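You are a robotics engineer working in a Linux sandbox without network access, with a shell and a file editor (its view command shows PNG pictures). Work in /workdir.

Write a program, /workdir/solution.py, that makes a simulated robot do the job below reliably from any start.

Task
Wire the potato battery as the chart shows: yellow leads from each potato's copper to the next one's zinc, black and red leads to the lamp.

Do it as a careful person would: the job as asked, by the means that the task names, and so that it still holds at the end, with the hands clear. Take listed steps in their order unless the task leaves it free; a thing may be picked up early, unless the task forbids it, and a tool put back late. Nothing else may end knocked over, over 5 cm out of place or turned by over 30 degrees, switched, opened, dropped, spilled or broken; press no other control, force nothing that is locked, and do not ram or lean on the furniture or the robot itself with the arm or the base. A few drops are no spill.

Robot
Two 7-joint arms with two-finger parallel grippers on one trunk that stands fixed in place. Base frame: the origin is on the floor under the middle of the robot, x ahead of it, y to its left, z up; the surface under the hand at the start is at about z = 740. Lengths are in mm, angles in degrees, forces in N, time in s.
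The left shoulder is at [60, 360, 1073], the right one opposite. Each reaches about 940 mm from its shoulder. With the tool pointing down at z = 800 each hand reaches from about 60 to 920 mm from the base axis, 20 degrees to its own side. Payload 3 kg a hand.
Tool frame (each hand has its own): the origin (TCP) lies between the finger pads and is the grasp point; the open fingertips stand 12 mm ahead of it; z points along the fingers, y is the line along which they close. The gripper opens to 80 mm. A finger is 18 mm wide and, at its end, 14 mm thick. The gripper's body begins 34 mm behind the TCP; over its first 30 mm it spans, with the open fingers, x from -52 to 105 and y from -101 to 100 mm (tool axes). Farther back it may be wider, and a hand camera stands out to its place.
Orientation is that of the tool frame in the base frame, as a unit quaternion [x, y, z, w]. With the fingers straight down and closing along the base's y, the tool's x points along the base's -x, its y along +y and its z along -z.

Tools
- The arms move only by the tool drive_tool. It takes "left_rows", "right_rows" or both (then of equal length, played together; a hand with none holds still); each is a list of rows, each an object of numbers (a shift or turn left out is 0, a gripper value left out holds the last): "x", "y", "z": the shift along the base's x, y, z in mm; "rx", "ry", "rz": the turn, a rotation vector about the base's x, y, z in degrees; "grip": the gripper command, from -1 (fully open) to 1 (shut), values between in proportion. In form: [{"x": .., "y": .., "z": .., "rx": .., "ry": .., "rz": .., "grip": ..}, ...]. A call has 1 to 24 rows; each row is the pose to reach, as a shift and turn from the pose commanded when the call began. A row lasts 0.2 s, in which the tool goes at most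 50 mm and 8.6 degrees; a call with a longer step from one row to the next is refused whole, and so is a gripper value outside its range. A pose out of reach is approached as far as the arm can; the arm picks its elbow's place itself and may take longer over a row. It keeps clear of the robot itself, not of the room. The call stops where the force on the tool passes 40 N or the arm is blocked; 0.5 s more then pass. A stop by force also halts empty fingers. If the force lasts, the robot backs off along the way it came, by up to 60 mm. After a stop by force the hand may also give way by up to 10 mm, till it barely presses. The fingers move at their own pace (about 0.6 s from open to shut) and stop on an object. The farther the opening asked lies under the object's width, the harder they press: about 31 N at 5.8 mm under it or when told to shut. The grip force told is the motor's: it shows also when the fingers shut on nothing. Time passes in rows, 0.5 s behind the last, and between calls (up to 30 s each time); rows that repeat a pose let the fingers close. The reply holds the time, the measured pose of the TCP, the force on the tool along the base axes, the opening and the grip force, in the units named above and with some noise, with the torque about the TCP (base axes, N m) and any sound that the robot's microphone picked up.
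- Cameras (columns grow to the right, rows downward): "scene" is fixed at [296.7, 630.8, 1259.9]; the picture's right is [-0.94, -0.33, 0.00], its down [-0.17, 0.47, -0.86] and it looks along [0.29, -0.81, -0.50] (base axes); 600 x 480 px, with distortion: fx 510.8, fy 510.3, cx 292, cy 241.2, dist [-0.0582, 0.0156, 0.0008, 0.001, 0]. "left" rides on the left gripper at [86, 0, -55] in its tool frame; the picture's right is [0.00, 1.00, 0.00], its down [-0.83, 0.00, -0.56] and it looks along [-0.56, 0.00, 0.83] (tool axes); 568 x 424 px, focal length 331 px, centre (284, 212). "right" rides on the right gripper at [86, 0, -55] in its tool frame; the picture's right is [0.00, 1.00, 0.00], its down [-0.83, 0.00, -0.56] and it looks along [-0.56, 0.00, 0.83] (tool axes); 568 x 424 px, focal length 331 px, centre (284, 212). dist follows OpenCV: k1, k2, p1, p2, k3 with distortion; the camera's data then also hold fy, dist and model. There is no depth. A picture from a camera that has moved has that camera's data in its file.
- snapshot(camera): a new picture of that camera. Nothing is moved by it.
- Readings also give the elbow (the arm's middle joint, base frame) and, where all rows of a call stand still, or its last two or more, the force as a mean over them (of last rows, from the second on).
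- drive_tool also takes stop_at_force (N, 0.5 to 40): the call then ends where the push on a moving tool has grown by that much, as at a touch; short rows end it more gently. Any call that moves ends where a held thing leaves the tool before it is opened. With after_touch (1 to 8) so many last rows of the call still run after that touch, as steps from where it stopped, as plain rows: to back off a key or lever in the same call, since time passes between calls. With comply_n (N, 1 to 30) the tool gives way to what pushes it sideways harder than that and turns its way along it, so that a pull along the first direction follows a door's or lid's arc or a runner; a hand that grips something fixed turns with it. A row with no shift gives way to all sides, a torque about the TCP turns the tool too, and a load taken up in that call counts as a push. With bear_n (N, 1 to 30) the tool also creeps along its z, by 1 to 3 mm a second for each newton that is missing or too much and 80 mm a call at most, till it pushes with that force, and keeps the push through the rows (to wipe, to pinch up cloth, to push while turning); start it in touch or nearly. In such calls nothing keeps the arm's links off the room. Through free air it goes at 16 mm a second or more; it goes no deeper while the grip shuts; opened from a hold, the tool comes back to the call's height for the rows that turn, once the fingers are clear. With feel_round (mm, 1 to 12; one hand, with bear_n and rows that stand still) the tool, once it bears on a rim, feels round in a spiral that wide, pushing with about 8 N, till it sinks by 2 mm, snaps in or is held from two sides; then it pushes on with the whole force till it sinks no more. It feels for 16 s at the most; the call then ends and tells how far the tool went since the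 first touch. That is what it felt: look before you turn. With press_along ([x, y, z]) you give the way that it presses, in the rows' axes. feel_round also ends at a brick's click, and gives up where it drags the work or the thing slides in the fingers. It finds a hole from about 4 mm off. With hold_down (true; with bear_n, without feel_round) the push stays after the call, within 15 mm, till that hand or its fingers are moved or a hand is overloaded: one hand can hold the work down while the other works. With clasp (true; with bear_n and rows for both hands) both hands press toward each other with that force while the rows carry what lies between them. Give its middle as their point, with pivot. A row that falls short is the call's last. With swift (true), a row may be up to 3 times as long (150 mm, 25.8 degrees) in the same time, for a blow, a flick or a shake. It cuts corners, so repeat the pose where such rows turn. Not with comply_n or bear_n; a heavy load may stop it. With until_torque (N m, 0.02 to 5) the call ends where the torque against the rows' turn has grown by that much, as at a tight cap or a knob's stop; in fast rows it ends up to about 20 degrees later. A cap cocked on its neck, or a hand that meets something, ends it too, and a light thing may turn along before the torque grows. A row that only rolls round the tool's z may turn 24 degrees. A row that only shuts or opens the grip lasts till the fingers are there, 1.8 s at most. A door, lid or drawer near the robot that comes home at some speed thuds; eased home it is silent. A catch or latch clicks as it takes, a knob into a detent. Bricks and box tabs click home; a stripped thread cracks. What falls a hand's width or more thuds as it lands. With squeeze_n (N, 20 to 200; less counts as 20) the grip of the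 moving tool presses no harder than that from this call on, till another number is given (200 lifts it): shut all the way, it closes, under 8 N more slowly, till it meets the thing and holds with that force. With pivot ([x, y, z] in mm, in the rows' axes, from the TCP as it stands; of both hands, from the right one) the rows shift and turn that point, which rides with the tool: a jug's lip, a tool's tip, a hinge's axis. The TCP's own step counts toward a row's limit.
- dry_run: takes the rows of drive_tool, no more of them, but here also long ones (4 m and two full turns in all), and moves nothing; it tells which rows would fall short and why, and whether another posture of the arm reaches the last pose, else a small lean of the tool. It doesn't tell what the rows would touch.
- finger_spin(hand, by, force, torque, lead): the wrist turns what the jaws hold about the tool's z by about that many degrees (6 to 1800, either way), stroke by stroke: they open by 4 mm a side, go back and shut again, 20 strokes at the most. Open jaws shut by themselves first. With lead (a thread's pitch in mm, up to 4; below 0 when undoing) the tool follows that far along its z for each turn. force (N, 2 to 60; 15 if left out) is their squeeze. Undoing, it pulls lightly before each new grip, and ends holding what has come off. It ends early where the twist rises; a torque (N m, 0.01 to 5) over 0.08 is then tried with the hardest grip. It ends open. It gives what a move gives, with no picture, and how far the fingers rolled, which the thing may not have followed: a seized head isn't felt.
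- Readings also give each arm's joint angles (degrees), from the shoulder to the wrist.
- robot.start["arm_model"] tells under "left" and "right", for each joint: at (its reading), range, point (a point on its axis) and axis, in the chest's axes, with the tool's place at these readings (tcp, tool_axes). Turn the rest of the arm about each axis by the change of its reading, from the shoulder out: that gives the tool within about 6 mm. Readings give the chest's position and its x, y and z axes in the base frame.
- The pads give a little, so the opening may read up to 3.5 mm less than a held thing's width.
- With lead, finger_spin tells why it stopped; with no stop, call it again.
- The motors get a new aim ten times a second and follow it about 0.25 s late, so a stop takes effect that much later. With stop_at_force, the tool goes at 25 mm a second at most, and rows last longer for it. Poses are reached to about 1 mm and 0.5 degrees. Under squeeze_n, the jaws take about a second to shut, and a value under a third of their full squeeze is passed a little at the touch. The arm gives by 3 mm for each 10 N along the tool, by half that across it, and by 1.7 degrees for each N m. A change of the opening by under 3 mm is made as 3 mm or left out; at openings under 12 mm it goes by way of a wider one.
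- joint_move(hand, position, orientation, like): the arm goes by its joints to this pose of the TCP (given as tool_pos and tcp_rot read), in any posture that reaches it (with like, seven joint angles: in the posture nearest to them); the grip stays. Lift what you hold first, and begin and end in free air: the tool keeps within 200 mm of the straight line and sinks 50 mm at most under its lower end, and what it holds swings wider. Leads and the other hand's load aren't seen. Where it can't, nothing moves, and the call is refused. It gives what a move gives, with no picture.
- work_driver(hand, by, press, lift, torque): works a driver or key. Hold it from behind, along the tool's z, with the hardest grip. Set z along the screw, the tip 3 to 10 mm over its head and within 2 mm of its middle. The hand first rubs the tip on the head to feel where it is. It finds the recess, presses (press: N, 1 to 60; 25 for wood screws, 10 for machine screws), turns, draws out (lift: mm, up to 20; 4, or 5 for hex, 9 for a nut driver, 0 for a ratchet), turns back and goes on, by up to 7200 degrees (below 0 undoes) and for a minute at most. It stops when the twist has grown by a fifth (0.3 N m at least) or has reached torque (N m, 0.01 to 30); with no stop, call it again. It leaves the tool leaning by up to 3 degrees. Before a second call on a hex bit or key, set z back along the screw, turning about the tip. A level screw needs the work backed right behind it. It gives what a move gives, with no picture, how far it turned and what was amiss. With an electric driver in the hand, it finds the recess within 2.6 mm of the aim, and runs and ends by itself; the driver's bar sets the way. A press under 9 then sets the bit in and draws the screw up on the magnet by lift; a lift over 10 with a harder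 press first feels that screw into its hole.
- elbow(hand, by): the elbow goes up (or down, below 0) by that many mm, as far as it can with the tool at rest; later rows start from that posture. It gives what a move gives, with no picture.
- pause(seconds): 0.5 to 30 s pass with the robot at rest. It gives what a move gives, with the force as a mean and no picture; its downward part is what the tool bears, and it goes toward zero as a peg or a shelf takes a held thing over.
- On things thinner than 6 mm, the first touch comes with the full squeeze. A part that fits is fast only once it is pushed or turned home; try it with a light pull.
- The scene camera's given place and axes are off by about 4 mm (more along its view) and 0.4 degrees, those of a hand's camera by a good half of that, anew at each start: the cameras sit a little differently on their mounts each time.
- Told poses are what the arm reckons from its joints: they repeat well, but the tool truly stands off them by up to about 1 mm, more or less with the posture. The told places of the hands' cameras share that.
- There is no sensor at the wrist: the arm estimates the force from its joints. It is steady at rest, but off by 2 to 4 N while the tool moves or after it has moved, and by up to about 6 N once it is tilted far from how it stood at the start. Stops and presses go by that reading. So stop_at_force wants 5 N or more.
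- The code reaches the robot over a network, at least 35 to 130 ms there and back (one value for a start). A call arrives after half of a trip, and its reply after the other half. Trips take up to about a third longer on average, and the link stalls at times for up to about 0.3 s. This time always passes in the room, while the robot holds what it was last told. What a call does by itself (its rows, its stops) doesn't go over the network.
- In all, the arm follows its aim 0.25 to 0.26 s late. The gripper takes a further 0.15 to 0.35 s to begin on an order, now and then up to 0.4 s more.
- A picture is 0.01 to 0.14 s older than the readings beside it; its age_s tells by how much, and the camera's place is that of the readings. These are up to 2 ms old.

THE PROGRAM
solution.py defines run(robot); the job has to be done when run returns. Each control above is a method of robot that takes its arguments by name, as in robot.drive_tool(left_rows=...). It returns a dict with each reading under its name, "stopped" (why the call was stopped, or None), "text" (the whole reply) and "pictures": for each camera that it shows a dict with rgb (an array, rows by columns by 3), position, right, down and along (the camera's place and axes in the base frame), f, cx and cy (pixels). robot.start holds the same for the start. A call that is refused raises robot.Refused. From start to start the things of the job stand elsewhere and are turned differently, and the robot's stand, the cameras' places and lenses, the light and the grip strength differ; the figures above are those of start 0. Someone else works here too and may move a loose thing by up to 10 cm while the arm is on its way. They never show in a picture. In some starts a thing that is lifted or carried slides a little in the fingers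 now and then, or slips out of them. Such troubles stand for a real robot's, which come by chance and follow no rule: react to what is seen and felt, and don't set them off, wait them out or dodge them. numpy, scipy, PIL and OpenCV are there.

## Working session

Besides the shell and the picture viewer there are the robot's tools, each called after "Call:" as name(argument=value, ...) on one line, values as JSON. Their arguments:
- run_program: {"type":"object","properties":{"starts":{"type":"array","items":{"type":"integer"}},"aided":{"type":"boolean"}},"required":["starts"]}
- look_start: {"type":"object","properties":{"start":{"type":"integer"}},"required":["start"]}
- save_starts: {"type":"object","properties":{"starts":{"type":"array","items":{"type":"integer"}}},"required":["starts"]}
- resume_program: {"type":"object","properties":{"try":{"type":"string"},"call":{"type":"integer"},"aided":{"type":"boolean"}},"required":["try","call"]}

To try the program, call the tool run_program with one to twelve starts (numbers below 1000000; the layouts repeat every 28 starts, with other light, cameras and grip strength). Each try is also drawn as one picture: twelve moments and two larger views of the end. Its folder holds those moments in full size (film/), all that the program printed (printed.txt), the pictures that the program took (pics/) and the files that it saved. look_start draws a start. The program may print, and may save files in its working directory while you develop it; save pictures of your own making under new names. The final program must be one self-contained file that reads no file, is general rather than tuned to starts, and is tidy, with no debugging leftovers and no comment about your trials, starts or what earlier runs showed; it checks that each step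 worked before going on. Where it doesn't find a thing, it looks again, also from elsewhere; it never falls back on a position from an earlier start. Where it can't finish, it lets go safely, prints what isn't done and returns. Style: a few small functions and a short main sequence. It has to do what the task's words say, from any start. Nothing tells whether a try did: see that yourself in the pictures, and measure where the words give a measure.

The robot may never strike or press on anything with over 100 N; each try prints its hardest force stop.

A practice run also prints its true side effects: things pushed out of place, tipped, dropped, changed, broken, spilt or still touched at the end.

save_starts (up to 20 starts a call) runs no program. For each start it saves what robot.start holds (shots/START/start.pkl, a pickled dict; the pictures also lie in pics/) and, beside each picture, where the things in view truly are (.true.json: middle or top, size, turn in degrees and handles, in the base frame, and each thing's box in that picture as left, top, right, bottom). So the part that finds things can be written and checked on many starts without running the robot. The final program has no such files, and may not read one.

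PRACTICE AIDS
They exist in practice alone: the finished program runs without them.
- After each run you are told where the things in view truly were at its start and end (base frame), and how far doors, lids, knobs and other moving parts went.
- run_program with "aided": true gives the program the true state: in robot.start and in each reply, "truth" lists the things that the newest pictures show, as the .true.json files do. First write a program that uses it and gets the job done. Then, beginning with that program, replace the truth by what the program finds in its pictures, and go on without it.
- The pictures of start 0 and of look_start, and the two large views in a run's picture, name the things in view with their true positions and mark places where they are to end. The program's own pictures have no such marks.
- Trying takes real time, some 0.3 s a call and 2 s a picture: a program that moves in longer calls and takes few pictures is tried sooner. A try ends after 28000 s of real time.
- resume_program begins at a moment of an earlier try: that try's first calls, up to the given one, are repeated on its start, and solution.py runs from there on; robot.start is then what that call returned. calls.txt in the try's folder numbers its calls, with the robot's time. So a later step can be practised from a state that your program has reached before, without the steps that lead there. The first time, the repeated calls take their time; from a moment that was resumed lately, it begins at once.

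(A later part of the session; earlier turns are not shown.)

Call:
run_program(starts=[168,169,171,172,175,177,178,179,181,183,195,188])

```text
start 168: the program ran to its end; ended at 2794 s after 2064 calls; force stops 1, the hardest at 49 N; side effects: none; picture: runs/035_start168/film.png
truly, at the start (base frame, mm): black lead middle [453.0, 121.0, 748.0]; black lamp plug middle [465.0, 39.0, 746.0], turned -12.0 degrees; zinc nail plug middle [514.0, 226.0, 746.0], turned 71.0 degrees; red lead middle [550.0, 76.0, 746.0]; red lamp plug middle [630.0, 88.0, 746.0], turned 73.0 degrees; copper strip plug middle [473.0, 96.0, 746.0], turned 88.0 degrees; yellow lead middle [716.0, 210.0, 746.0]; copper strip plug middle [654.0, 167.0, 746.0], turned 6.0 degrees; zinc nail plug middle [690.0, 181.0, 746.0], turned -176.0 degrees; yellow lead middle [424.0, -277.0, 753.0]; copper strip plug middle [430.0, -364.0, 746.0], turned 142.0 degrees; zinc nail plug middle [432.0, -192.0, 747.0], turned -157.0 degrees; yellow lead middle [451.0, -207.0, 755.0]; copper strip plug middle [468.0, -159.0, 746.0], turned 104.0 degrees; zinc nail plug middle [419.0, -246.0, 746.0], turned -113.0 degrees; yellow lead middle [596.0, -463.0, 755.0]
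truly, at the end (base frame, mm): black lead middle [556.0, -48.0, 804.0]; black lamp plug middle [559.0, 15.0, 799.0], turned 15.0 degrees; zinc nail plug middle [559.0, -54.0, 798.0], turned -12.0 degrees; red lead middle [634.0, -36.0, 823.0]; red lamp plug middle [649.0, 16.0, 800.0], turned 52.0 degrees; copper strip plug middle [649.0, -53.0, 795.0], turned 93.0 degrees; yellow lead middle [682.0, -84.0, 801.0]; copper strip plug middle [649.0, -151.0, 797.0], turned -90.0 degrees; zinc nail plug middle [649.0, -93.0, 796.0], turned -43.0 degrees; yellow lead middle [585.0, -247.0, 823.0]; copper strip plug middle [560.0, -290.0, 795.0], turned 93.0 degrees; zinc nail plug middle [650.0, -289.0, 795.0], turned 119.0 degrees; yellow lead middle [559.0, -183.0, 831.0]; copper strip plug middle [560.0, -192.0, 795.0], turned -93.0 degrees; zinc nail plug middle [560.0, -250.0, 795.0], turned 12.0 degrees; yellow lead middle [674.0, -172.0, 795.0]
1597 s: the lead is no longer where it was seen
2186 s: DEV DROP
2287 s: the free end got caught or slipped as it was lifted
2416 s: no plug was seen dangling clear
2458 s: a move fell short (out of reach)
2541 s: the free end has to be laid down afresh
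END 14 2794.0

start 169: the program ran to its end; ended at 2229 s after 1652 calls; force stops 0; side effects: none; picture: runs/035_start169/film.png
truly, at the start (base frame, mm): black lead middle [423.0, 71.0, 745.0]; black lamp plug middle [419.0, -84.0, 746.0], turned -19.0 degrees; zinc nail plug middle [405.0, 164.0, 747.0], turned -161.0 degrees; red lead middle [552.0, 102.0, 765.0]; red lamp plug middle [687.0, 98.0, 746.0], turned 29.0 degrees; copper strip plug middle [407.0, 88.0, 748.0], turned 93.0 degrees; yellow lead middle [569.0, 132.0, 759.0]; copper strip plug middle [675.0, 174.0, 747.0], turned 137.0 degrees; zinc nail plug middle [459.0, 68.0, 748.0], turned -76.0 degrees; yellow lead middle [409.0, -419.0, 760.0]; copper strip plug middle [422.0, -455.0, 747.0], turned -92.0 degrees; zinc nail plug middle [390.0, -350.0, 746.0], turned -67.0 degrees; yellow lead middle [400.0, -199.0, 755.0]; copper strip plug middle [402.0, -223.0, 746.0], turned -143.0 degrees; zinc nail plug middle [400.0, -141.0, 746.0], turned 117.0 degrees; yellow lead middle [567.0, -327.0, 764.0]
truly, at the end (base frame, mm): black lead middle [484.0, -65.0, 817.0]; black lamp plug middle [510.0, 15.0, 799.0], turned 35.0 degrees; zinc nail plug middle [510.0, -54.0, 796.0], turned -7.0 degrees; red lead middle [609.0, -53.0, 808.0]; red lamp plug middle [600.0, 15.0, 799.0], turned -118.0 degrees; copper strip plug middle [600.0, -53.0, 796.0], turned 89.0 degrees; yellow lead middle [579.0, -79.0, 806.0]; copper strip plug middle [600.0, -152.0, 795.0], turned 93.0 degrees; zinc nail plug middle [600.0, -94.0, 795.0], turned 71.0 degrees; yellow lead middle [490.0, -170.0, 815.0]; copper strip plug middle [510.0, -192.0, 795.0], turned 93.0 degrees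; zinc nail plug middle [510.0, -250.0, 796.0], turned 171.0 degrees; yellow lead middle [548.0, -240.0, 810.0]; copper strip plug middle [510.0, -290.0, 795.0], turned 93.0 degrees; zinc nail plug middle [600.0, -290.0, 796.0], turned -82.0 degrees; yellow lead middle [497.0, -84.0, 794.0]
1996 s: DEV DROP
END 14 2229.3

start 171: the program ran to its end; ended at 2254 s after 1680 calls; force stops 0; side effects: none; picture: runs/035_start171/film.png
truly, at the start (base frame, mm): black lead middle [509.0, 56.0, 753.0]; black lamp plug middle [516.0, 46.0, 746.0], turned -42.0 degrees; zinc nail plug middle [486.0, -45.0, 746.0], turned -46.0 degrees; red lead middle [675.0, 136.0, 750.0]; red lamp plug middle [624.0, 131.0, 746.0], turned 156.0 degrees; copper strip plug middle [656.0, 118.0, 746.0], turned -125.0 degrees; yellow lead middle [619.0, 58.0, 757.0]; copper strip plug middle [781.0, -13.0, 746.0], turned 61.0 degrees; zinc nail plug middle [495.0, 76.0, 746.0], turned -180.0 degrees; yellow lead middle [505.0, -344.0, 768.0]; copper strip plug middle [513.0, -346.0, 746.0], turned -60.0 degrees; zinc nail plug middle [470.0, -334.0, 746.0], turned -168.0 degrees; yellow lead middle [510.0, -344.0, 766.0]; copper strip plug middle [504.0, -313.0, 746.0], turned -93.0 degrees; zinc nail plug middle [521.0, -400.0, 746.0], turned -103.0 degrees; yellow lead middle [674.0, -523.0, 755.0]
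truly, at the end (base frame, mm): black lead middle [635.0, -89.0, 820.0]; black lamp plug middle [611.0, -35.0, 800.0], turned -162.0 degrees; zinc nail plug middle [611.0, -104.0, 796.0], turned 34.0 degrees; red lead middle [711.0, -81.0, 824.0]; red lamp plug middle [701.0, -35.0, 799.0], turned -92.0 degrees; copper strip plug middle [701.0, -105.0, 796.0], turned -90.0 degrees; yellow lead middle [680.0, -128.0, 805.0]; copper strip plug middle [701.0, -202.0, 797.0], turned 91.0 degrees; zinc nail plug middle [701.0, -144.0, 797.0], turned 21.0 degrees; yellow lead middle [629.0, -228.0, 797.0]; copper strip plug middle [611.0, -242.0, 795.0], turned 87.0 degrees; zinc nail plug middle [611.0, -300.0, 795.0], turned 149.0 degrees; yellow lead middle [579.0, -155.0, 802.0]; copper strip plug middle [611.0, -144.0, 795.0], turned -87.0 degrees; zinc nail plug middle [611.0, -202.0, 795.0], turned 129.0 degrees; yellow lead middle [626.0, -289.0, 811.0]
1994 s: DEV DROP
END 14 2253.9

start 172: the program ran to its end; ended at 3561 s after 2804 calls; force stops 1, the hardest at 56 N; side effects: none; picture: runs/035_start172/film.png
truly, at the start (base frame, mm): black lead middle [514.0, 302.0, 744.0]; black lamp plug middle [488.0, 267.0, 746.0], turned -29.0 degrees; zinc nail plug middle [538.0, 271.0, 746.0], turned -107.0 degrees; red lead middle [503.0, 229.0, 756.0]; red lamp plug middle [488.0, 233.0, 747.0], turned -66.0 degrees; copper strip plug middle [431.0, 168.0, 746.0], turned 130.0 degrees; yellow lead middle [710.0, 279.0, 744.0]; copper strip plug middle [790.0, 269.0, 746.0], turned 40.0 degrees; zinc nail plug middle [777.0, 203.0, 746.0], turned -120.0 degrees; yellow lead middle [439.0, -280.0, 760.0]; copper strip plug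 middle [453.0, -210.0, 747.0], turned -47.0 degrees; zinc nail plug middle [461.0, -348.0, 746.0], turned 138.0 degrees; yellow lead middle [431.0, -32.0, 748.0]; copper strip plug middle [459.0, 61.0, 747.0], turned -135.0 degrees; zinc nail plug middle [436.0, -111.0, 749.0], turned -129.0 degrees; yellow lead middle [682.0, -266.0, 776.0]
truly, at the end (base frame, mm): black lead middle [556.0, 32.0, 807.0]; black lamp plug middle [560.0, 116.0, 799.0], turned 141.0 degrees; zinc nail plug middle [561.0, 47.0, 797.0], turned -144.0 degrees; red lead middle [681.0, -48.0, 805.0]; red lamp plug middle [624.0, -131.0, 778.0], turned 138.0 degrees; copper strip plug middle [650.0, 47.0, 795.0], turned -89.0 degrees; yellow lead middle [671.0, -76.0, 808.0]; copper strip plug middle [651.0, -51.0, 795.0], turned 92.0 degrees; zinc nail plug middle [651.0, 7.0, 796.0], turned 134.0 degrees; yellow lead middle [615.0, -140.0, 800.0]; copper strip plug middle [561.0, -189.0, 795.0], turned 93.0 degrees; zinc nail plug middle [651.0, -189.0, 796.0], turned -100.0 degrees; yellow lead middle [618.0, -105.0, 804.0]; copper strip plug middle [652.0, -149.0, 796.0], turned -89.0 degrees; zinc nail plug middle [651.0, -91.0, 795.0], turned -80.0 degrees; yellow lead middle [537.0, 17.0, 801.0]
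1615 s: another lead fell off this one and must not get under the wiring
2160 s: DEV DROP
2215 s: no way was found to take hold of a lead
2265 s: no way was found to take hold of a lead
2314 s: no way was found to take hold of a lead
2364 s: no way was found to take hold of a lead
2413 s: no way was found to take hold of a lead
2496 s: the fingers missed their aim (they are 0.0 mm apart)
2578 s: the fingers missed their aim (they are 0.0 mm apart)
2656 s: the fingers missed their aim (they are 0.0 mm apart)
2701 s: no way was found to take hold of a lead
2782 s: the fingers missed their aim (they are 0.0 mm apart)
2859 s: the fingers missed their aim (they are 0.0 mm apart)
2937 s: the fingers missed their aim (they are 1.4 mm apart)
3071 s: no way was found to take hold of a lead
3119 s: no way was found to take hold of a lead
3167 s: no way was found to take hold of a lead
3215 s: no way was found to take hold of a lead
3263 s: no way was found to take hold of a lead
3314 s: no way was found to take hold of a lead
3364 s: no way was found to take hold of a lead
3414 s: no way was found to take hold of a lead
3492 s: the fingers met something
3543 s: no way was found to take hold of a lead
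Not done: the red lead between 6Cu and red socket
END 13 3561.3

start 175: the program ran to its end; ended at 3105 s after 2576 calls; force stops 0; side effects: none; picture: runs/035_start175/film.png
truly, at the start (base frame, mm): black lead middle [399.0, 199.0, 751.0]; black lamp plug middle [383.0, 175.0, 746.0], turned -103.0 degrees; zinc nail plug middle [427.0, 167.0, 746.0], turned -34.0 degrees; red lead middle [534.0, 205.0, 749.0]; red lamp plug middle [479.0, 172.0, 746.0], turned 64.0 degrees; copper strip plug middle [517.0, 169.0, 746.0], turned -128.0 degrees; yellow lead middle [656.0, 143.0, 750.0]; copper strip plug middle [597.0, 159.0, 746.0], turned 151.0 degrees; zinc nail plug middle [677.0, 113.0, 746.0], turned -144.0 degrees; yellow lead middle [390.0, -415.0, 766.0]; copper strip plug middle [371.0, -453.0, 746.0], turned -99.0 degrees; zinc nail plug middle [354.0, -344.0, 746.0], turned 101.0 degrees; yellow lead middle [402.0, -312.0, 771.0]; copper strip plug middle [357.0, -276.0, 746.0], turned -21.0 degrees; zinc nail plug middle [378.0, -340.0, 755.0], turned -29.0 degrees; yellow lead middle [456.0, -268.0, 774.0]
truly, at the end (base frame, mm): black lead middle [481.0, 27.0, 804.0]; black lamp plug middle [460.0, 15.0, 799.0], turned -174.0 degrees; red lead middle [564.0, -147.0, 814.0]; red lamp plug middle [580.0, -197.0, 783.0], turned -18.0 degrees; yellow lead middle [565.0, -166.0, 811.0]; yellow lead middle [434.0, -86.0, 812.0]; yellow lead middle [541.0, -185.0, 805.0]; copper strip plug middle [550.0, -250.0, 795.0], turned -88.0 degrees; zinc nail plug middle [550.0, -192.0, 796.0], turned -90.0 degrees; yellow lead middle [464.0, -259.0, 809.0]; zinc nail plug middle [460.0, -250.0, 795.0], turned 5.0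 degrees; yellow lead middle [493.0, -239.0, 819.0]; copper strip plug middle [460.0, -290.0, 795.0], turned 93.0 degrees; zinc nail plug middle [550.0, -290.0, 795.0], turned 83.0 degrees; lead holder middle [505.0, -385.0, 753.0], turned -90.0 degrees; potato half middle [460.0, -269.0, 773.0], turned -90.0 degrees
1935 s: DEV DROP
1986 s: no way was found to take hold of a lead
2038 s: no way was found to take hold of a lead
2090 s: no way was found to take hold of a lead
2139 s: no way was found to take hold of a lead
2190 s: no way was found to take hold of a lead
2242 s: no way was found to take hold of a lead
2291 s: no way was found to take hold of a lead
2341 s: no way was found to take hold of a lead
2389 s: no way was found to take hold of a lead
2439 s: no way was found to take hold of a lead
2487 s: no way was found to take hold of a lead
2540 s: no way was found to take hold of a lead
2592 s: no way was found to take hold of a lead
2640 s: no way was found to take hold of a lead
2693 s: no way was found to take hold of a lead
2745 s: no way was found to take hold of a lead
2793 s: no way was found to take hold of a lead
2843 s: no way was found to take hold of a lead
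2892 s: no way was found to take hold of a lead
2937 s: no way was found to take hold of a lead
2988 s: no way was found to take hold of a lead
3037 s: no way was found to take hold of a lead
3087 s: no way was found to take hold of a lead
Not done: the red lead between 6Cu and red socket
END 13 3105.3

start 177: the program ran to its end; ended at 3462 s after 2694 calls; force stops 0; side effects: none; picture: runs/035_start177/film.png
truly, at the start (base frame, mm): black lead middle [357.0, 179.0, 749.0]; black lamp plug middle [325.0, 125.0, 746.0], turned -128.0 degrees; zinc nail plug middle [357.0, 148.0, 749.0], turned -115.0 degrees; red lead middle [602.0, 247.0, 751.0]; red lamp plug middle [646.0, 240.0, 746.0], turned 3.0 degrees; copper strip plug middle [681.0, 308.0, 746.0], turned -28.0 degrees; yellow lead middle [380.0, 133.0, 755.0]; copper strip plug middle [313.0, 61.0, 746.0], turned -126.0 degrees; zinc nail plug middle [343.0, 207.0, 748.0], turned -152.0 degrees; yellow lead middle [469.0, -246.0, 751.0]; copper strip plug middle [363.0, -211.0, 746.0], turned -62.0 degrees; zinc nail plug middle [571.0, -246.0, 746.0], turned 63.0 degrees; yellow lead middle [486.0, -228.0, 763.0]; copper strip plug middle [634.0, -216.0, 747.0], turned -109.0 degrees; zinc nail plug middle [328.0, -234.0, 746.0], turned 30.0 degrees; yellow lead middle [514.0, -379.0, 755.0]
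truly, at the end (base frame, mm): black lead middle [454.0, 36.0, 801.0]; black lamp plug middle [456.0, 115.0, 799.0], turned 165.0 degrees; zinc nail plug middle [457.0, 46.0, 797.0], turned -103.0 degrees; red lead middle [511.0, 19.0, 800.0]; red lamp plug middle [546.0, 115.0, 799.0], turned -32.0 degrees; copper strip plug middle [499.0, -69.0, 784.0], turned -27.0 degrees; yellow lead middle [506.0, -136.0, 812.0]; copper strip plug middle [547.0, -150.0, 795.0], turned -93.0 degrees; zinc nail plug middle [542.0, -89.0, 795.0], turned 33.0 degrees; yellow lead middle [489.0, -229.0, 784.0]; copper strip plug middle [457.0, -190.0, 796.0], turned -89.0 degrees; zinc nail plug middle [547.0, -190.0, 795.0], turned -116.0 degrees; yellow lead middle [472.0, 26.0, 793.0]; copper strip plug middle [457.0, 6.0, 795.0], turned 90.0 degrees; zinc nail plug middle [457.0, -52.0, 795.0], turned 62.0 degrees; yellow lead middle [449.0, -33.0, 824.0]
1974 s: DEV DROP
2057 s: the fingers missed their aim (they are 11.6 mm apart)
2137 s: the fingers missed their aim (they are 12.0 mm apart)
2185 s: no way was found to take hold of a lead
2234 s: no way was found to take hold of a lead
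2287 s: no way was found to take hold of a lead
2339 s: no way was found to take hold of a lead
2388 s: no way was found to take hold of a lead
2438 s: no way was found to take hold of a lead
2492 s: no way was found to take hold of a lead
2542 s: no way was found to take hold of a lead
2596 s: no way was found to take hold of a lead
2647 s: no way was found to take hold of a lead
2696 s: no way was found to take hold of a lead
2750 s: no way was found to take hold of a lead
2805 s: no way was found to take hold of a lead
2856 s: no way was found to take hold of a lead
2909 s: no way was found to take hold of a lead
2962 s: no way was found to take hold of a lead
3051 s: the free end got caught or slipped as it was lifted
3058 s: a move fell short (out of reach)
3151 s: a plug did not go home
3242 s: the free end has to be laid down afresh
3300 s: no way was found to take hold of a lead
3417 s: no plug was seen dangling clear
Not done: the yellow lead between 5Cu and 6Zn
Not done: the red lead between 6Cu and red socket
END 11 3462.4

start 178: the program ran to its end; ended at 3474 s after 2622 calls; force stops 0; side effects: pb cell4 tipped; picture: runs/035_start178/film.png
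truly, at the start (base frame, mm): black lead middle [584.0, 189.0, 756.0]; black lamp plug middle [465.0, 232.0, 746.0], turned -159.0 degrees; zinc nail plug middle [619.0, 119.0, 746.0], turned -95.0 degrees; red lead middle [589.0, 164.0, 762.0]; red lamp plug middle [460.0, 82.0, 746.0], turned -156.0 degrees; copper strip plug middle [757.0, 228.0, 746.0], turned 99.0 degrees; yellow lead middle [515.0, 221.0, 750.0]; copper strip plug middle [447.0, 181.0, 747.0], turned -123.0 degrees; zinc nail plug middle [476.0, 188.0, 746.0], turned -101.0 degrees; yellow lead middle [432.0, -278.0, 756.0]; copper strip plug middle [438.0, -210.0, 746.0], turned 36.0 degrees; zinc nail plug middle [512.0, -400.0, 746.0], turned -124.0 degrees; yellow lead middle [563.0, -486.0, 754.0]; copper strip plug middle [486.0, -438.0, 746.0], turned -110.0 degrees; zinc nail plug middle [594.0, -409.0, 746.0], turned 178.0 degrees; yellow lead middle [522.0, -316.0, 771.0]
truly, at the end (base frame, mm): yellow lead middle [574.0, -148.0, 825.0]; copper strip plug middle [560.0, -240.0, 795.0], turned -89.0 degrees; yellow lead middle [629.0, -76.0, 802.0]; zinc nail plug middle [650.0, -141.0, 798.0], turned -123.0 degrees; yellow lead middle [541.0, -150.0, 801.0]; zinc nail plug middle [560.0, -200.0, 795.0], turned 80.0 degrees; yellow lead middle [554.0, -43.0, 802.0]; lead holder middle [605.0, -335.0, 753.0], turned -90.0 degrees
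2083 s: DEV DROP
2172 s: the free end got caught or slipped as it was lifted
2237 s: no way was found to take hold of a lead
2299 s: no way was found to take hold of a lead
2359 s: no way was found to take hold of a lead
2422 s: no way was found to take hold of a lead
2480 s: no way was found to take hold of a lead
2538 s: no way was found to take hold of a lead
2600 s: no way was found to take hold of a lead
2657 s: no way was found to take hold of a lead
2715 s: no way was found to take hold of a lead
2772 s: no way was found to take hold of a lead
2830 s: no way was found to take hold of a lead
2884 s: no way was found to take hold of a lead
2938 s: no way was found to take hold of a lead
2993 s: no way was found to take hold of a lead
3050 s: no way was found to take hold of a lead
3105 s: no way was found to take hold of a lead
3160 s: no way was found to take hold of a lead
3217 s: no way was found to take hold of a lead
3273 s: no way was found to take hold of a lead
3331 s: no way was found to take hold of a lead
3389 s: no way was found to take hold of a lead
3448 s: no way was found to take hold of a lead
Not done: the yellow lead between 3Cu and 4Zn
Not done: the yellow lead between 4Cu and 5Zn
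Not done: the red lead between 6Cu and red socket
END 11 3473.5

start 179: the program ran to its end; ended at 2599 s after 1852 calls; force stops 0; side effects: none; picture: runs/035_start179/film.png
truly, at the start (base frame, mm): black lead middle [398.0, 111.0, 748.0]; black lamp plug middle [401.0, 35.0, 746.0], turned -32.0 degrees; zinc nail plug middle [392.0, 166.0, 746.0], turned -101.0 degrees; red lead middle [671.0, 116.0, 765.0]; red lamp plug middle [688.0, 115.0, 746.0], turned -31.0 degrees; copper strip plug middle [678.0, 19.0, 746.0], turned -47.0 degrees; yellow lead middle [571.0, 119.0, 766.0]; copper strip plug middle [740.0, 116.0, 746.0], turned 59.0 degrees; zinc nail plug middle [420.0, 96.0, 746.0], turned 161.0 degrees; yellow lead middle [368.0, -367.0, 761.0]; copper strip plug middle [370.0, -313.0, 746.0], turned -146.0 degrees; zinc nail plug middle [373.0, -379.0, 746.0], turned 115.0 degrees; yellow lead middle [421.0, -154.0, 771.0]; copper strip plug middle [425.0, -138.0, 746.0], turned 125.0 degrees; zinc nail plug middle [373.0, -184.0, 748.0], turned 140.0 degrees; yellow lead middle [398.0, -210.0, 754.0]
truly, at the end (base frame, mm): black lead middle [524.0, -68.0, 821.0]; black lamp plug middle [510.0, 15.0, 799.0], turned 109.0 degrees; zinc nail plug middle [510.0, -54.0, 795.0], turned -46.0 degrees; red lead middle [585.0, 11.0, 825.0]; red lamp plug middle [600.0, 15.0, 800.0], turned -80.0 degrees; copper strip plug middle [600.0, -54.0, 795.0], turned 91.0 degrees; yellow lead middle [489.0, -179.0, 803.0]; copper strip plug middle [510.0, -192.0, 795.0], turned -87.0 degrees; zinc nail plug middle [510.0, -250.0, 795.0], turned -10.0 degrees; yellow lead middle [560.0, -240.0, 807.0]; copper strip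 plug middle [510.0, -290.0, 795.0], turned -93.0 degrees; zinc nail plug middle [600.0, -290.0, 795.0], turned 164.0 degrees; yellow lead middle [588.0, -86.0, 799.0]; copper strip plug middle [600.0, -152.0, 795.0], turned 93.0 degrees; zinc nail plug middle [600.0, -94.0, 796.0], turned 43.0 degrees; yellow lead middle [539.0, -170.0, 804.0]
264 s: another lead fell off this one and must not get under the wiring
2334 s: DEV DROP
END 14 2599.3

start 181: the program ran to its end; ended at 2617 s after 1947 calls; force stops 1, the hardest at 40 N; side effects: none; picture: runs/035_start181/film.png
truly, at the start (base frame, mm): black lead middle [363.0, 64.0, 743.0]; black lamp plug middle [378.0, -1.0, 747.0], turned -99.0 degrees; zinc nail plug middle [381.0, 73.0, 748.0], turned 116.0 degrees; red lead middle [425.0, 62.0, 754.0]; red lamp plug middle [390.0, 148.0, 747.0], turned 149.0 degrees; copper strip plug middle [375.0, -50.0, 746.0], turned 152.0 degrees; yellow lead middle [470.0, -83.0, 775.0]; copper strip plug middle [408.0, 31.0, 747.0], turned -170.0 degrees; zinc nail plug middle [426.0, -90.0, 746.0], turned 169.0 degrees; yellow lead middle [393.0, -360.0, 761.0]; copper strip plug middle [412.0, -271.0, 746.0], turned -157.0 degrees; zinc nail plug middle [413.0, -353.0, 746.0], turned 81.0 degrees; yellow lead middle [645.0, -325.0, 762.0]; copper strip plug middle [530.0, -356.0, 746.0], turned -117.0 degrees; zinc nail plug middle [677.0, -292.0, 746.0], turned -15.0 degrees; yellow lead middle [410.0, -335.0, 754.0]
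truly, at the end (base frame, mm): black lead middle [528.0, 29.0, 806.0]; black lamp plug middle [510.0, 15.0, 800.0], turned -113.0 degrees; zinc nail plug middle [510.0, -54.0, 795.0], turned -161.0 degrees; red lead middle [620.0, -61.0, 806.0]; red lamp plug middle [600.0, 15.0, 800.0], turned 67.0 degrees; copper strip plug middle [600.0, -54.0, 795.0], turned 90.0 degrees; yellow lead middle [489.0, -180.0, 809.0]; copper strip plug middle [510.0, -192.0, 795.0], turned -87.0 degrees; zinc nail plug middle [510.0, -250.0, 796.0], turned -157.0 degrees; yellow lead middle [545.0, -240.0, 808.0]; copper strip plug middle [510.0, -290.0, 796.0], turned 87.0 degrees; zinc nail plug middle [600.0, -290.0, 795.0], turned 41.0 degrees; yellow lead middle [559.0, -102.0, 805.0]; copper strip plug middle [600.0, -152.0, 795.0], turned -87.0 degrees; zinc nail plug middle [600.0, -94.0, 795.0], turned 121.0 degrees; yellow lead middle [619.0, -176.0, 807.0]
214 s: the plug has slid too far in the fingers
1146 s: the hand met something above the lead
2193 s: DEV DROP
2276 s: the fingers missed their aim (they are 0.0 mm apart)
2366 s: the free end has to be laid down afresh
END 14 2616.9

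start 183: the program ran to its end; ended at 2428 s after 1839 calls; force stops 0; side effects: none; picture: runs/035_start183/film.png
truly, at the start (base frame, mm): black lead middle [412.0, -97.0, 745.0]; black lamp plug middle [381.0, 61.0, 746.0], turned 35.0 degrees; zinc nail plug middle [380.0, -154.0, 746.0], turned 142.0 degrees; red lead middle [519.0, 207.0, 752.0]; red lamp plug middle [513.0, 173.0, 746.0], turned -87.0 degrees; copper strip plug middle [554.0, 170.0, 746.0], turned -67.0 degrees; yellow lead middle [527.0, 113.0, 760.0]; copper strip plug middle [393.0, 139.0, 746.0], turned -172.0 degrees; zinc nail plug middle [678.0, 78.0, 746.0], turned -30.0 degrees; yellow lead middle [337.0, -332.0, 703.0]; zinc nail plug middle [399.0, -281.0, 747.0], turned 55.0 degrees; yellow lead middle [390.0, -360.0, 759.0]; copper strip plug middle [415.0, -226.0, 746.0], turned 103.0 degrees; zinc nail plug middle [366.0, -452.0, 746.0], turned 41.0 degrees; yellow lead middle [571.0, -384.0, 762.0]; copper strip plug middle [744.0, -395.0, 746.0], turned -58.0 degrees
truly, at the end (base frame, mm): black lead middle [526.0, -74.0, 823.0]; black lamp plug middle [510.0, 15.0, 799.0], turned -172.0 degrees; zinc nail plug middle [510.0, -54.0, 795.0], turned 134.0 degrees; red lead middle [604.0, -61.0, 821.0]; red lamp plug middle [600.0, 15.0, 799.0], turned -174.0 degrees; copper strip plug middle [600.0, -54.0, 795.0], turned -90.0 degrees; yellow lead middle [535.0, -163.0, 807.0]; copper strip plug middle [510.0, -94.0, 795.0], turned -93.0 degrees; zinc nail plug middle [510.0, -152.0, 795.0], turned -33.0 degrees; yellow lead middle [592.0, -196.0, 797.0]; copper strip plug middle [600.0, -249.0, 797.0], turned 91.0 degrees; zinc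 nail plug middle [600.0, -192.0, 796.0], turned -155.0 degrees; yellow lead middle [604.0, -84.0, 805.0]; copper strip plug middle [600.0, -152.0, 796.0], turned 93.0 degrees; zinc nail plug middle [600.0, -94.0, 796.0], turned 150.0 degrees; yellow lead middle [565.0, -242.0, 810.0]
1935 s: DEV DROP
2018 s: the fingers missed their aim (they are 0.0 mm apart)
2104 s: the free end has to be laid down afresh
2198 s: the fingers missed their aim (they are 1.0 mm apart)
END 14 2427.6

start 195: the program ran to its end; ended at 4855 s after 3669 calls; force stops 2, the hardest at 46 N; side effects: pb cell3 tipped; pb cell4 tipped; picture: runs/035_start195/film.png
truly, at the start (base frame, mm): black lead middle [511.0, -172.0, 743.0]; black lamp plug middle [507.0, -267.0, 746.0], turned -173.0 degrees; zinc nail plug middle [479.0, -82.0, 746.0], turned -176.0 degrees; red lead middle [660.0, 187.0, 744.0]; red lamp plug middle [626.0, 129.0, 746.0], turned -41.0 degrees; copper strip plug middle [668.0, 122.0, 746.0], turned -104.0 degrees; yellow lead middle [612.0, 86.0, 758.0]; copper strip plug middle [743.0, 184.0, 746.0], turned -121.0 degrees; zinc nail plug middle [466.0, -6.0, 746.0], turned -92.0 degrees; yellow lead middle [554.0, -380.0, 765.0]; copper strip plug middle [671.0, -404.0, 746.0], turned -92.0 degrees; zinc nail plug middle [469.0, -379.0, 746.0], turned -134.0 degrees; yellow lead middle [561.0, -472.0, 762.0]; copper strip plug middle [534.0, -540.0, 746.0], turned 35.0 degrees; zinc nail plug middle [530.0, -374.0, 746.0], turned 144.0 degrees; yellow lead middle [524.0, -370.0, 762.0]
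truly, at the end (base frame, mm): black lead middle [593.0, -146.0, 791.0]; black lamp plug middle [604.0, -146.0, 799.0], turned 153.0 degrees; zinc nail plug middle [622.0, -212.0, 795.0], turned -36.0 degrees; red lead middle [720.0, -195.0, 790.0]; red lamp plug middle [817.0, -170.0, 748.0], turned 129.0 degrees; yellow lead middle [601.0, -240.0, 805.0]; copper strip plug middle [537.0, -214.0, 776.0], turned -79.0 degrees; zinc nail plug middle [686.0, -177.0, 806.0], turned -120.0 degrees; yellow lead middle [567.0, -265.0, 798.0]; copper strip plug middle [658.0, -345.0, 797.0], turned -77.0 degrees; zinc nail plug middle [482.0, -141.0, 773.0], turned -154.0 degrees; yellow lead middle [575.0, -150.0, 800.0]; copper strip plug middle [516.0, -119.0, 773.0], turned -148.0 degrees; zinc nail plug middle [556.0, -193.0, 798.0], turned 165.0 degrees; yellow lead middle [638.0, -232.0, 798.0]; copper strip plug middle [632.0, -251.0, 795.0], turned -78.0 degrees
1645 s: no plug was seen hanging clear
2091 s: a move fell short (out of reach)
2330 s: DEV DROP
2433 s: the free end has to be laid down afresh
2902 s: the plug did not enter its hole
2916 s: a move fell short (stopped in row 6 (right hand): the held thing left the tool; the commanded pose is now the measured one)
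3002 s: the free end got caught or slipped as it was lifted
3059 s: no way was found to take hold of a lead
3124 s: the hand met something above the lead
3191 s: the hand met something above the lead
3259 s: the lead is no longer where it was seen
3321 s: the hand met something above the lead
3396 s: the free end got caught or slipped as it was lifted
3484 s: the free end got caught or slipped as it was lifted
3592 s: the free end has to be laid down afresh
3741 s: a move fell short (stopped in row 12 (left hand): the force on the tool passed its limit at 42 N (the readings are from after the stop) (hand on the other arm); the commanded pose is now the measured one)
3898 s: no plug was seen dangling clear
4098 s: a move fell short (out of reach)
4106 s: a move fell short (stopped in row 1 (left hand): the force on the tool passed its limit at 46 N (the readings are from after the stop) (hand on the other arm); the commanded pose is now the measured one)
4219 s: the free end has to be laid down afresh
4329 s: the free end has to be laid down afresh
4416 s: the hand met something above the lead
4494 s: the free end got caught or slipped as it was lifted
4621 s: no plug was seen dangling clear
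4743 s: no plug was seen dangling clear
4840 s: the hand met something above the lead
Not done: the yellow lead between 1Cu and 2Zn
Not done: the yellow lead between 5Cu and 6Zn
Not done: the black lead between 1Zn and black socket
Not done: the yellow lead between 2Cu and 3Zn
Not done: the yellow lead between 3Cu and 4Zn
Not done: the yellow lead between 4Cu and 5Zn
Not done: the red lead between 6Cu and red socket
END 3 4855.3

start 188: the program ran to its end; ended at 3013 s after 2225 calls; force stops 1, the hardest at 40 N; side effects: none; picture: runs/035_start188/film.png
truly, at the start (base frame, mm): black lead middle [363.0, -62.0, 745.0]; black lamp plug middle [365.0, -84.0, 746.0], turned -17.0 degrees; zinc nail plug middle [324.0, -52.0, 746.0], turned 165.0 degrees; red lead middle [583.0, 110.0, 767.0]; red lamp plug middle [647.0, 46.0, 746.0], turned -28.0 degrees; copper strip plug middle [507.0, 65.0, 775.0], turned -94.0 degrees; yellow lead middle [384.0, 35.0, 758.0]; copper strip plug middle [333.0, 21.0, 746.0], turned 167.0 degrees; zinc nail plug middle [402.0, 15.0, 746.0], turned -95.0 degrees; yellow lead middle [405.0, -442.0, 765.0]; copper strip plug middle [311.0, -462.0, 746.0], turned 172.0 degrees; zinc nail plug middle [529.0, -397.0, 746.0], turned 84.0 degrees; yellow lead middle [352.0, -286.0, 751.0]; copper strip plug middle [325.0, -199.0, 746.0], turned -144.0 degrees; zinc nail plug middle [351.0, -296.0, 748.0], turned 38.0 degrees; yellow lead middle [697.0, -481.0, 755.0]
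truly, at the end (base frame, mm): black lead middle [456.0, -122.0, 820.0]; black lamp plug middle [460.0, -35.0, 799.0], turned -151.0 degrees; zinc nail plug middle [460.0, -104.0, 795.0], turned -140.0 degrees; red lead middle [557.0, -73.0, 831.0]; red lamp plug middle [550.0, -35.0, 799.0], turned -151.0 degrees; copper strip plug middle [550.0, -104.0, 795.0], turned -87.0 degrees; yellow lead middle [430.0, -243.0, 795.0]; copper strip plug middle [460.0, -242.0, 795.0], turned -87.0 degrees; zinc nail plug middle [460.0, -300.0, 795.0], turned 138.0 degrees; yellow lead middle [448.0, -147.0, 811.0]; copper strip plug middle [460.0, -144.0, 795.0], turned -87.0 degrees; zinc nail plug middle [460.0, -202.0, 795.0], turned 124.0 degrees; yellow lead middle [496.0, -296.0, 810.0]; copper strip plug middle [460.0, -340.0, 795.0], turned -90.0 degrees; zinc nail plug middle [550.0, -340.0, 795.0], turned 37.0 degrees; yellow lead middle [549.0, -131.0, 805.0]
172 s: no plug was seen hanging clear
2078 s: DEV DROP
2175 s: the free end has to be laid down afresh
2284 s: a plug did not go home
2371 s: a plug did not go home
2535 s: the hand met something above the lead
2641 s: no plug was seen dangling clear
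2683 s: a move fell short (out of reach)
2762 s: the free end got caught or slipped as it was lifted
END 14 3013.0
```

```bash
cd /workdir && cp -r src src_035; python sm.py 035 | cut -c1-250 | awk '/^035/{p=0;print} /DEV DROP/{p=1} p&&!/^035/{print}' | head -90
```

```text
035_start168 
 2013#454 rL [-170 263 -43] red [#482 thud] [#482 DEV DROP] 
 2242#505 rR cop[117 65 -31] [F] [#506 free end got caught or slipp] 
 2353#529 rL [-140 80 -46] [#533 no plug was seen dangling cl] [#535 reach] 
 2492#556 rL [-143 163 -35] [#557 free end has to be laid down] 
 2607#580 rL [-126 156 -31] 6Cu [#621 END 14]
035_start169 
 1806#406 rL [51 206 6] ns red [#432 thud] [#432 DEV DROP] 
 2050#455 rL [6 44 16] 6Cu [#495 END 14]
035_start171 
 1795#395 rL [-15 392 -42] red [#428 thud] [#428 DEV DROP] 
 2048#451 rR [28 316 -10] 6Cu [#494 END 14]
035_start172 
 1978#431 rL [-109 153 -17] 6Cu [#463 thud] [#463 DEV DROP] [no way xN] 
 2462#601 rL red[19 -65 -8] [#602 pop] [#602 fingers missed their aim (th] 
 2547#625 rL red[23 -66 6] [#626 fingers missed their aim (th] 
 2625#649 rL red[23 -66 6] [#650 fingers missed their aim (th] [#673 no way was found to take hol] 
 2753#696 rL red[24 -65 6] [#697 fingers missed their aim (th] 
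 2832#720 rL red[25 -61 6] [#721 fingers missed their aim (th] 
 2908#744 rR red[21 -67 -8] [#745 fingers missed their aim (th] [#768 PROUD 4Cu] ns [no way xN] 
 3464#973 rR red[19 -60 -8] [STOP (right hand): the force on the tool pass] [#974 fingers met something] [#997 no way was found to take hol] [#999 END 13]
035_start175 
 1754#401 rL [32 342 -38] 6Cu [#432 DEV DROP] [no way xN] [#963 END 13]
035_start177 
 1806#397 rL [123 332 -38] red [#423 thud] [#423 DEV DROP] 
 2029#446 rL [40 74 27] [#447 fingers missed their aim (th] 
 2106#470 rL [35 75 25] [#471 pop] [#471 fingers missed their aim (th] [no way xN] 
 3014#862 rR cop[51 49 3] [F] [#863 free end got caught or slipp] [#865 pop] [#865 reach] [#886 PROUD 5Cu] ns [#886 plug did not go home] [#909 GONE 6Zn] 
 3197#909 yL [20 145 26] [#910 free end has to be laid down] [#933 no way was found to take hol] 
 3359#956 yL [20 72 39] [#960 no plug was seen dangling cl] [F] [#962 END 11]
035_start178 
 1894#409 rL red[-141 210 -41] 6Cu [#441 thud] [#441 DEV DROP] 
 2141#464 rR red[23 -73 8] [F] [#465 free end got caught or slipp] [#467 pop] [F] [#467 thud] [#488 GONE 4Zn] [#488 GONE 4Cu] [no way xN] [#973 END 11]
035_start179 
 2140#456 rL cop[126 198 -41] red(1m) [#485 thud] [#485 DEV DROP] 
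 2392#508 rR [77 53 48] 6Cu [#552 END 14]
035_start181 
 2016#459 rL cop[-178 126 -41] red [#486 thud] [#486 DEV DROP] 
 2247#509 rL cop[31 56 21] [#510 fingers missed their aim (th] 
 2323#533 rR cop[24 50 8] [#534 free end has to be laid down] 
 2433#557 rL [-105 172 -23] [F] 6Cu [#597 END 14]
035_start183 
 1766#399 rL [-40 364 -28] red [#425 thud] [#425 DEV DROP] 
 1989#448 rR cop[33 37 13] [#449 fingers missed their aim (th] 
 2064#472 rL [52 48 18] [#473 free end has to be laid down] 
 2167#496 rL cop[-96 100 -12] [#497 fingers missed their aim (th] 
 2248#520 rL [-118 92 -16] 6Cu [#563 END 14]
035_start188 
 1907#424 rL cop[1 287 -8] red [#451 thud] [#451 DEV DROP] 
 2133#474 rR cop[37 45 6] [#475 pop] [#475 free end has to be laid down] [#498 PROUD 5Cu] ns [#498 plug did not go home] ns [#521 plug did not go home] ns 
 2505#565 rL [-107 174 -25] [F] [F] [#566 hand met something above lea] 
 2584#589 rL [-102 159 -17] [#593 no plug was seen dangling cl] [#595 thud] [#595 reach] 
 2719#616 rL [-104 174 -25] [F] [#617 free end got caught or slipp] 
 2828#640 rL [-70 127 34] 6Cu [#688 END 14]
035_start195 
 2169#478 rR [-18 -364 -41] red [#501 thud] [#501 DEV DROP] 
 2384#524 rL cop[54 371 -41] [#525 free end has to be laid down] 
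 2499#548 rR [-136 98 -37] [#639 plug did not enter its hole] [STOP (right hand): the held thing left the to] [#641 move fell short (stopped in ] 
 2966#662 rR cop[51 149 -11] [#663 pop] [F] [#663 free end got caught or slipp] [F] [#679 pop, thud] [#686 pop] [#686 GONE 1Cu] [#686 GONE 2Cu] [#686 GONE 3Cu] [#686 GONE 4Cu] [#686 GONE 5Zn] [#686 GONE 5Cu] [#686 GONE black socket] [#686 GONE red so
 3101#709 yR [-0 -62 44] [F] [#710 hand met something above lea] 
 3168#733 yR cop[7 -63 10] [F] [#734 hand met something above lea] 
 3241#757 yR [-12 -43 49] [#758 lead is no longer where it w] 
 3300#781 yR cop[6 -63 12] [F] [#782 hand met something above lea] 
 3370#805 yR cop[134 -191 15] [F] [#806 free end got caught or slipp] [#808 pop] [F] 
 3454#829 yR [24 -192 47] [F] [#830 free end got caught or slipp] [#832 pop] [F] 
 3552#853 yR cop[-141 76 -8] [#854 free end has to be laid down] [F] [#856 thud, thud] 
 3654#877 yR [-134 -114 33] [STOP (left hand): the force on the tool passe] [#890 move fell short (stopped in ] [F] 
 3816#913 yR [-167 108 7] [#926 no plug was seen dangling cl] [F] 
 3970#949 yR [-142 15 13] recatch#959 [#974 reach] [STOP (left hand): the force on the tool passe] [#976 move fell short (stopped in ] [F] 
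 4176#997 yR cop[-141 73 -5] [#998 free end has to be laid down] [F] 
 4280#1021 yR cop[-156 -51 -4] [#1022 free end has to be laid down] [F] [#1024 thud] 
 4390#1045 yR [-164 67 51] [F] [#1046 hand met something above lea] 
 4464#1069 yR cop[-142 67 38] [STOP (right hand): the held thing left the to] [#1070 free end got caught or slipp] [F] 
 4556#1093 yR [-168 70 47] [#1106 no plug was seen dangling cl] [F] 
 4694#1129 yR [-109 56 49] [#1133 no plug was seen dangling cl] [F] 
 4814#1156 yR [-111 76 9] [F] [#1157 hand met something above lea] [#1159 END 3]
```

```bash
cd /workdir && for f in runs/02[1-9]*/notes.txt runs/03*/notes.txt; do awk -v f=$(basename $(dirname $f)) '/DEV DROP/{exit} /SETBACK/{ $1="";$2="";$3=""; print }' $f; done | sed 's/[0-9.]\+/N/g' | cut -c1-90 | sort | uniq -c | sort -rn | head -24; for f in runs/02[1-9]*/notes.txt runs/03*/notes.txt; do awk -v f=$(basename $(dirname $f)) '/DEV DROP/{exit} /SETBACK.*(slipped (from|in)|held thing|slid too)/{ print f, $0 }' $f; done | cut -c1-120
```

```text
     95    a move fell short (out of reach)
     65    a lead's free plug was not seen
     22    no plug was seen hanging clear
     20    the lead got caught or slipped as it was lifted
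     16    the fingers missed their aim (they are N mm apart)
     14    another lead hangs on this one
     11    the hand met something above the lead
      8    the lead is no longer where it was seen
      8    no way was found to take hold of a lead
      5    the plug has slid too far in the fingers
      5    the plug did not enter its hole
      3    no plug hangs clear of the rest
      3    -N is not a number from -N to N
      2    the free plug has to be laid down afresh
      2    another lead fell off this one and must not get under the wiring
      2    a move fell short (stopped in row N (right hand): the arm was blocked (hand on somethin
      1    the fingers met something
      1    no plug was seen hanging
      1    a plug did not go home
      1    a move fell short (stopped in row N (right hand): the arm was blocked; the commanded po
026_start106 1807 #460 SETBACK the plug has slid too far in the fingers
032_start117 1093 #258 SETBACK the plug has slid too far in the fingers
032_start117 1818 #421 SETBACK the plug has slid too far in the fingers
032_start124  479 #127 SETBACK the plug has slid too far in the fingers
035_start181  214 #69 SETBACK the plug has slid too far in the fingers
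```

```bash
cd /workdir && python sm.py 035 | cut -c1-200 | awk '/^035/{p=1;print;next} /DEV DROP/{p=0} p&&/\[#|\[F\]|m\)|ns|rec|regr/{print}'
```

```text
035_start168 
 1237#292 yL cop[52 333 -41] ns 5Cu 6Zn 
 1566#357 bR [102 30 -23] [#358 lead is no longer where it w] 
 1643#381 bL [-168 321 -35] black ns ns [#412 UNSNAPPED 1Zn] [STOP (left hand): the force on the tool passe] 
035_start169 
035_start171 
 948#225 yR [81 -408 -39] 4Cu ns 5Zn 
035_start172 
 1507#341 bL bla[-120 335 -41] [#345 thud, thud, thud] [#355 another lead fell off this o] [#357 thud] 
 1695#378 bL bla[-30 422 -41] ns 1Zn black 
035_start175 
035_start177 
035_start178 
 1595#349 bL bla[-138 349 -41] 1Zn(1m) black 
035_start179 
 103#53 yL [-106 67 -9] [#57 thud] [#78 another lead fell off this o] 
 944#218 yR [-147 -227 -13] ns 3Cu 4Zn 
035_start181 
 94#53 yR [134 -107 -15] [#56 thud] [#69 plug has slid too far in fin] 
 584#150 yR [-104 156 -21] [F] 3Zn 2Cu 
 1115#262 yR [-121 -23 -40] [F] [#263 hand met something above lea] 
035_start183 
 936#225 yR cop[-189 -228 -41] 5Zn ns 4Cu 
035_start188 
 97#53 yR [185 -234 -32] [#59 no plug was seen hanging cle] 
035_start195 
 1512#351 bL [-153 138 -44] [#364 no plug was seen hanging cle] 
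 1990#439 rL cop[3 331 -41] [#455 reach] 
```

View /workdir/runs/035_start169/film.png

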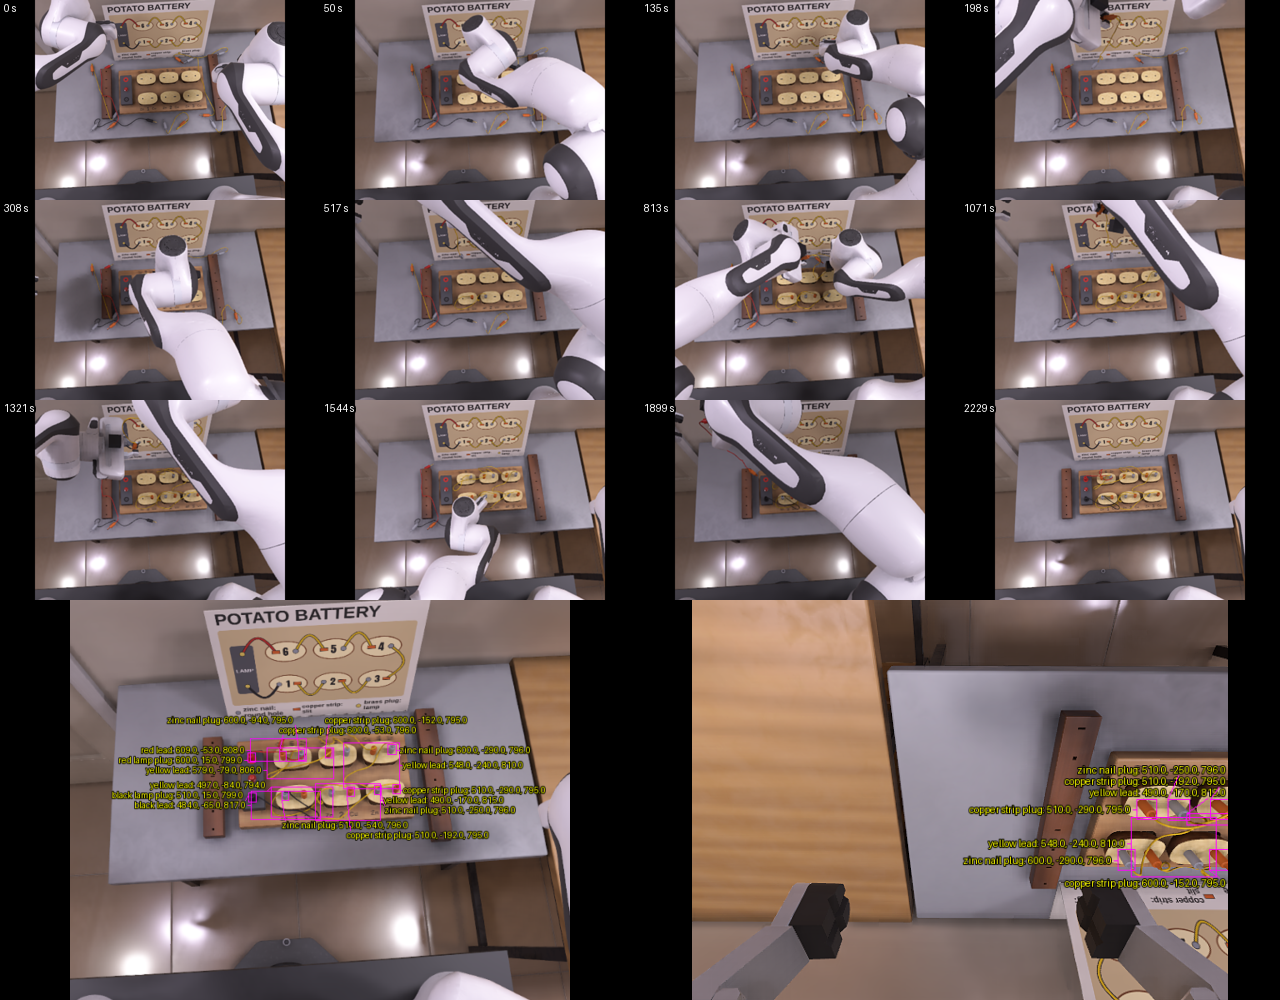

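```bash
cd /workdir && grep -n -B14 -A32 "UNSNAPPED 1Zn" runs/035_start168/notes.txt | cut -d- -f2- | cut -c1-150 | grep -v " stands [2-6]"; grep "stands 1Zn" runs/035_start168/notes.txt; echo; grep -B12 -A3 "#455 SETBACK" runs/035_start195/notes.txt | cut -c1-170
```

```text
1800 #404 eased -0.1 [2.2 1.7 5.5]
1805 #405 SEATED black socket
1818 #408 behind 0.95 0.64 [-12.7 -0.16 -1.04] -0.05 
1827 #408 taken 12.2 [-1.6 -0 10.1] -0 [0 0 0]
1836 #409 hold left 12.2 0.64 [-1.41 -0.13 9.7] -0.01 
1836 #410 sight None
1837 #411 sight [-0.2 -0.38 -0]
1841 #411 probe 6 5.5 0 [-2 2 0.5]
1842 #411 probe 8 6.3 0 [-3 4.1 2.4]
1843 #411 probe 10 8.4 0 [-2.4 2.3 1.9]
1852 #411 push False 811.6 [-2.8 2.6 23.9]
1852 #411 eased 1.4 [1.2 2.8 7.5]
1871 #411 push False 827.2 [-2.4 2 30.4]
1872 #411 eased 0.2 [2 1.6 4.9]
237:1876 #412 UNSNAPPED 1Zn
1926 #433 drift [-30 -37 0 153 0 64 -29] [-38 -37 7 153 5 64 -34]
1929 #433 plain [-30 -37 0 154 0 63 -30] [-30 -37 0 153 0 64 -30] [0.1 -0.2 -0.3] [0 -0.6 0.1]
1929 #433 board [-0.14 -0.22 0.05] -1.33
1929 #433 stands 1Cu 0.97 -1
1929 #433 stands 1Zn 0.76 2
1929 #433 stands black socket 0.71 1
1963 #433 STOP stopped in row 2 (left hand): the force on the tool passed its limit a [-1 3.9 9.5] [2 0.8 0.1]
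1963 #433 push True 827.7 [-1 3.9 9.5]
1964 #433 eased 0 [-1.1 4.4 12.4]
2011 #454 drift [-30 -37 0 153 0 63 -30] [-37 -37 7 154 5 63 -34]
2013 #454 plain [-30 -37 0 154 0 63 -30] [-30 -37 0 154 0 63 -30] [-0.2 -0.1 -0.1] [0.4 -0.4 -0.1]
2013 #454 board [-0.25 -0.16 0.04] -1.34
2013 #454 stands 1Cu 0.97 0
2013 #454 stands 1Zn 0.76 2
1929 #433 stands 1Zn 0.76 2
2013 #454 stands 1Zn 0.76 2
2242 #505 stands 1Zn 0.8 2
2353 #529 stands 1Zn 0.75 3
2492 #556 stands 1Zn 0.78 3
2607 #580 stands 1Zn 0.79 3
2794 #621 stands 1Zn 0.79 3

2049 #445 hang red 1.11 [8 -30 -322] 16 red 0.61 [7 -37 -36] 12 copper 0.66 [2 -17 -27] 37 red 0.72 [6 -28 -8] 29 copper 0.73 [2 5 -3] 94 [0, 0, 145]
2054 #448 near red 1.05 0.73 [0.13 -0.17 -0.98] [0 0 0] 
2079 #452 hang copper 1.07 [10 39 -319] 14 [0, 0, 81]
2084 #455 near copper 0.86 0.63 [-0.08 -0.26 -0.96] [-1 -0.01 0.09] 
2084 #455 spin 85
2089 #455 STOP reach row 3: the arm is stretched; short by 4.0 mm and 3.0 degrees)
ri [0.6 -2.1 -1.1] [0.4 0.2 0.3]
2090 #455 STOP reach  row 1
chest position: [-0.1, -0.0, 1073.0]
chest axes: [[1.0, 0 [0.8 -1.8 -1.1] [1.5 -0.6 -0.9]
2091 #455 STOP reach row 2: the arm is stretched; short by 6.0 mm and 7.0 degrees)
ri [0.4 -1.9 -0.9] [0.2 -1.4 -1.6]
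2091 #455 SETBACK a move fell short (out of reach)
2167 #478 drift [-29 -37 -1 154 -0 63 -30] [-37 -37 7 154 5 63 -34]
2169 #478 plain [-30 -37 0 154 0 63 -30] [-30 -37 1 153 1 63 -30] [0.1 0.4 -0.1] [0.5 0.3 0.2]
2169 #478 board [-0.19 -0.12 0.02] -1.22
```

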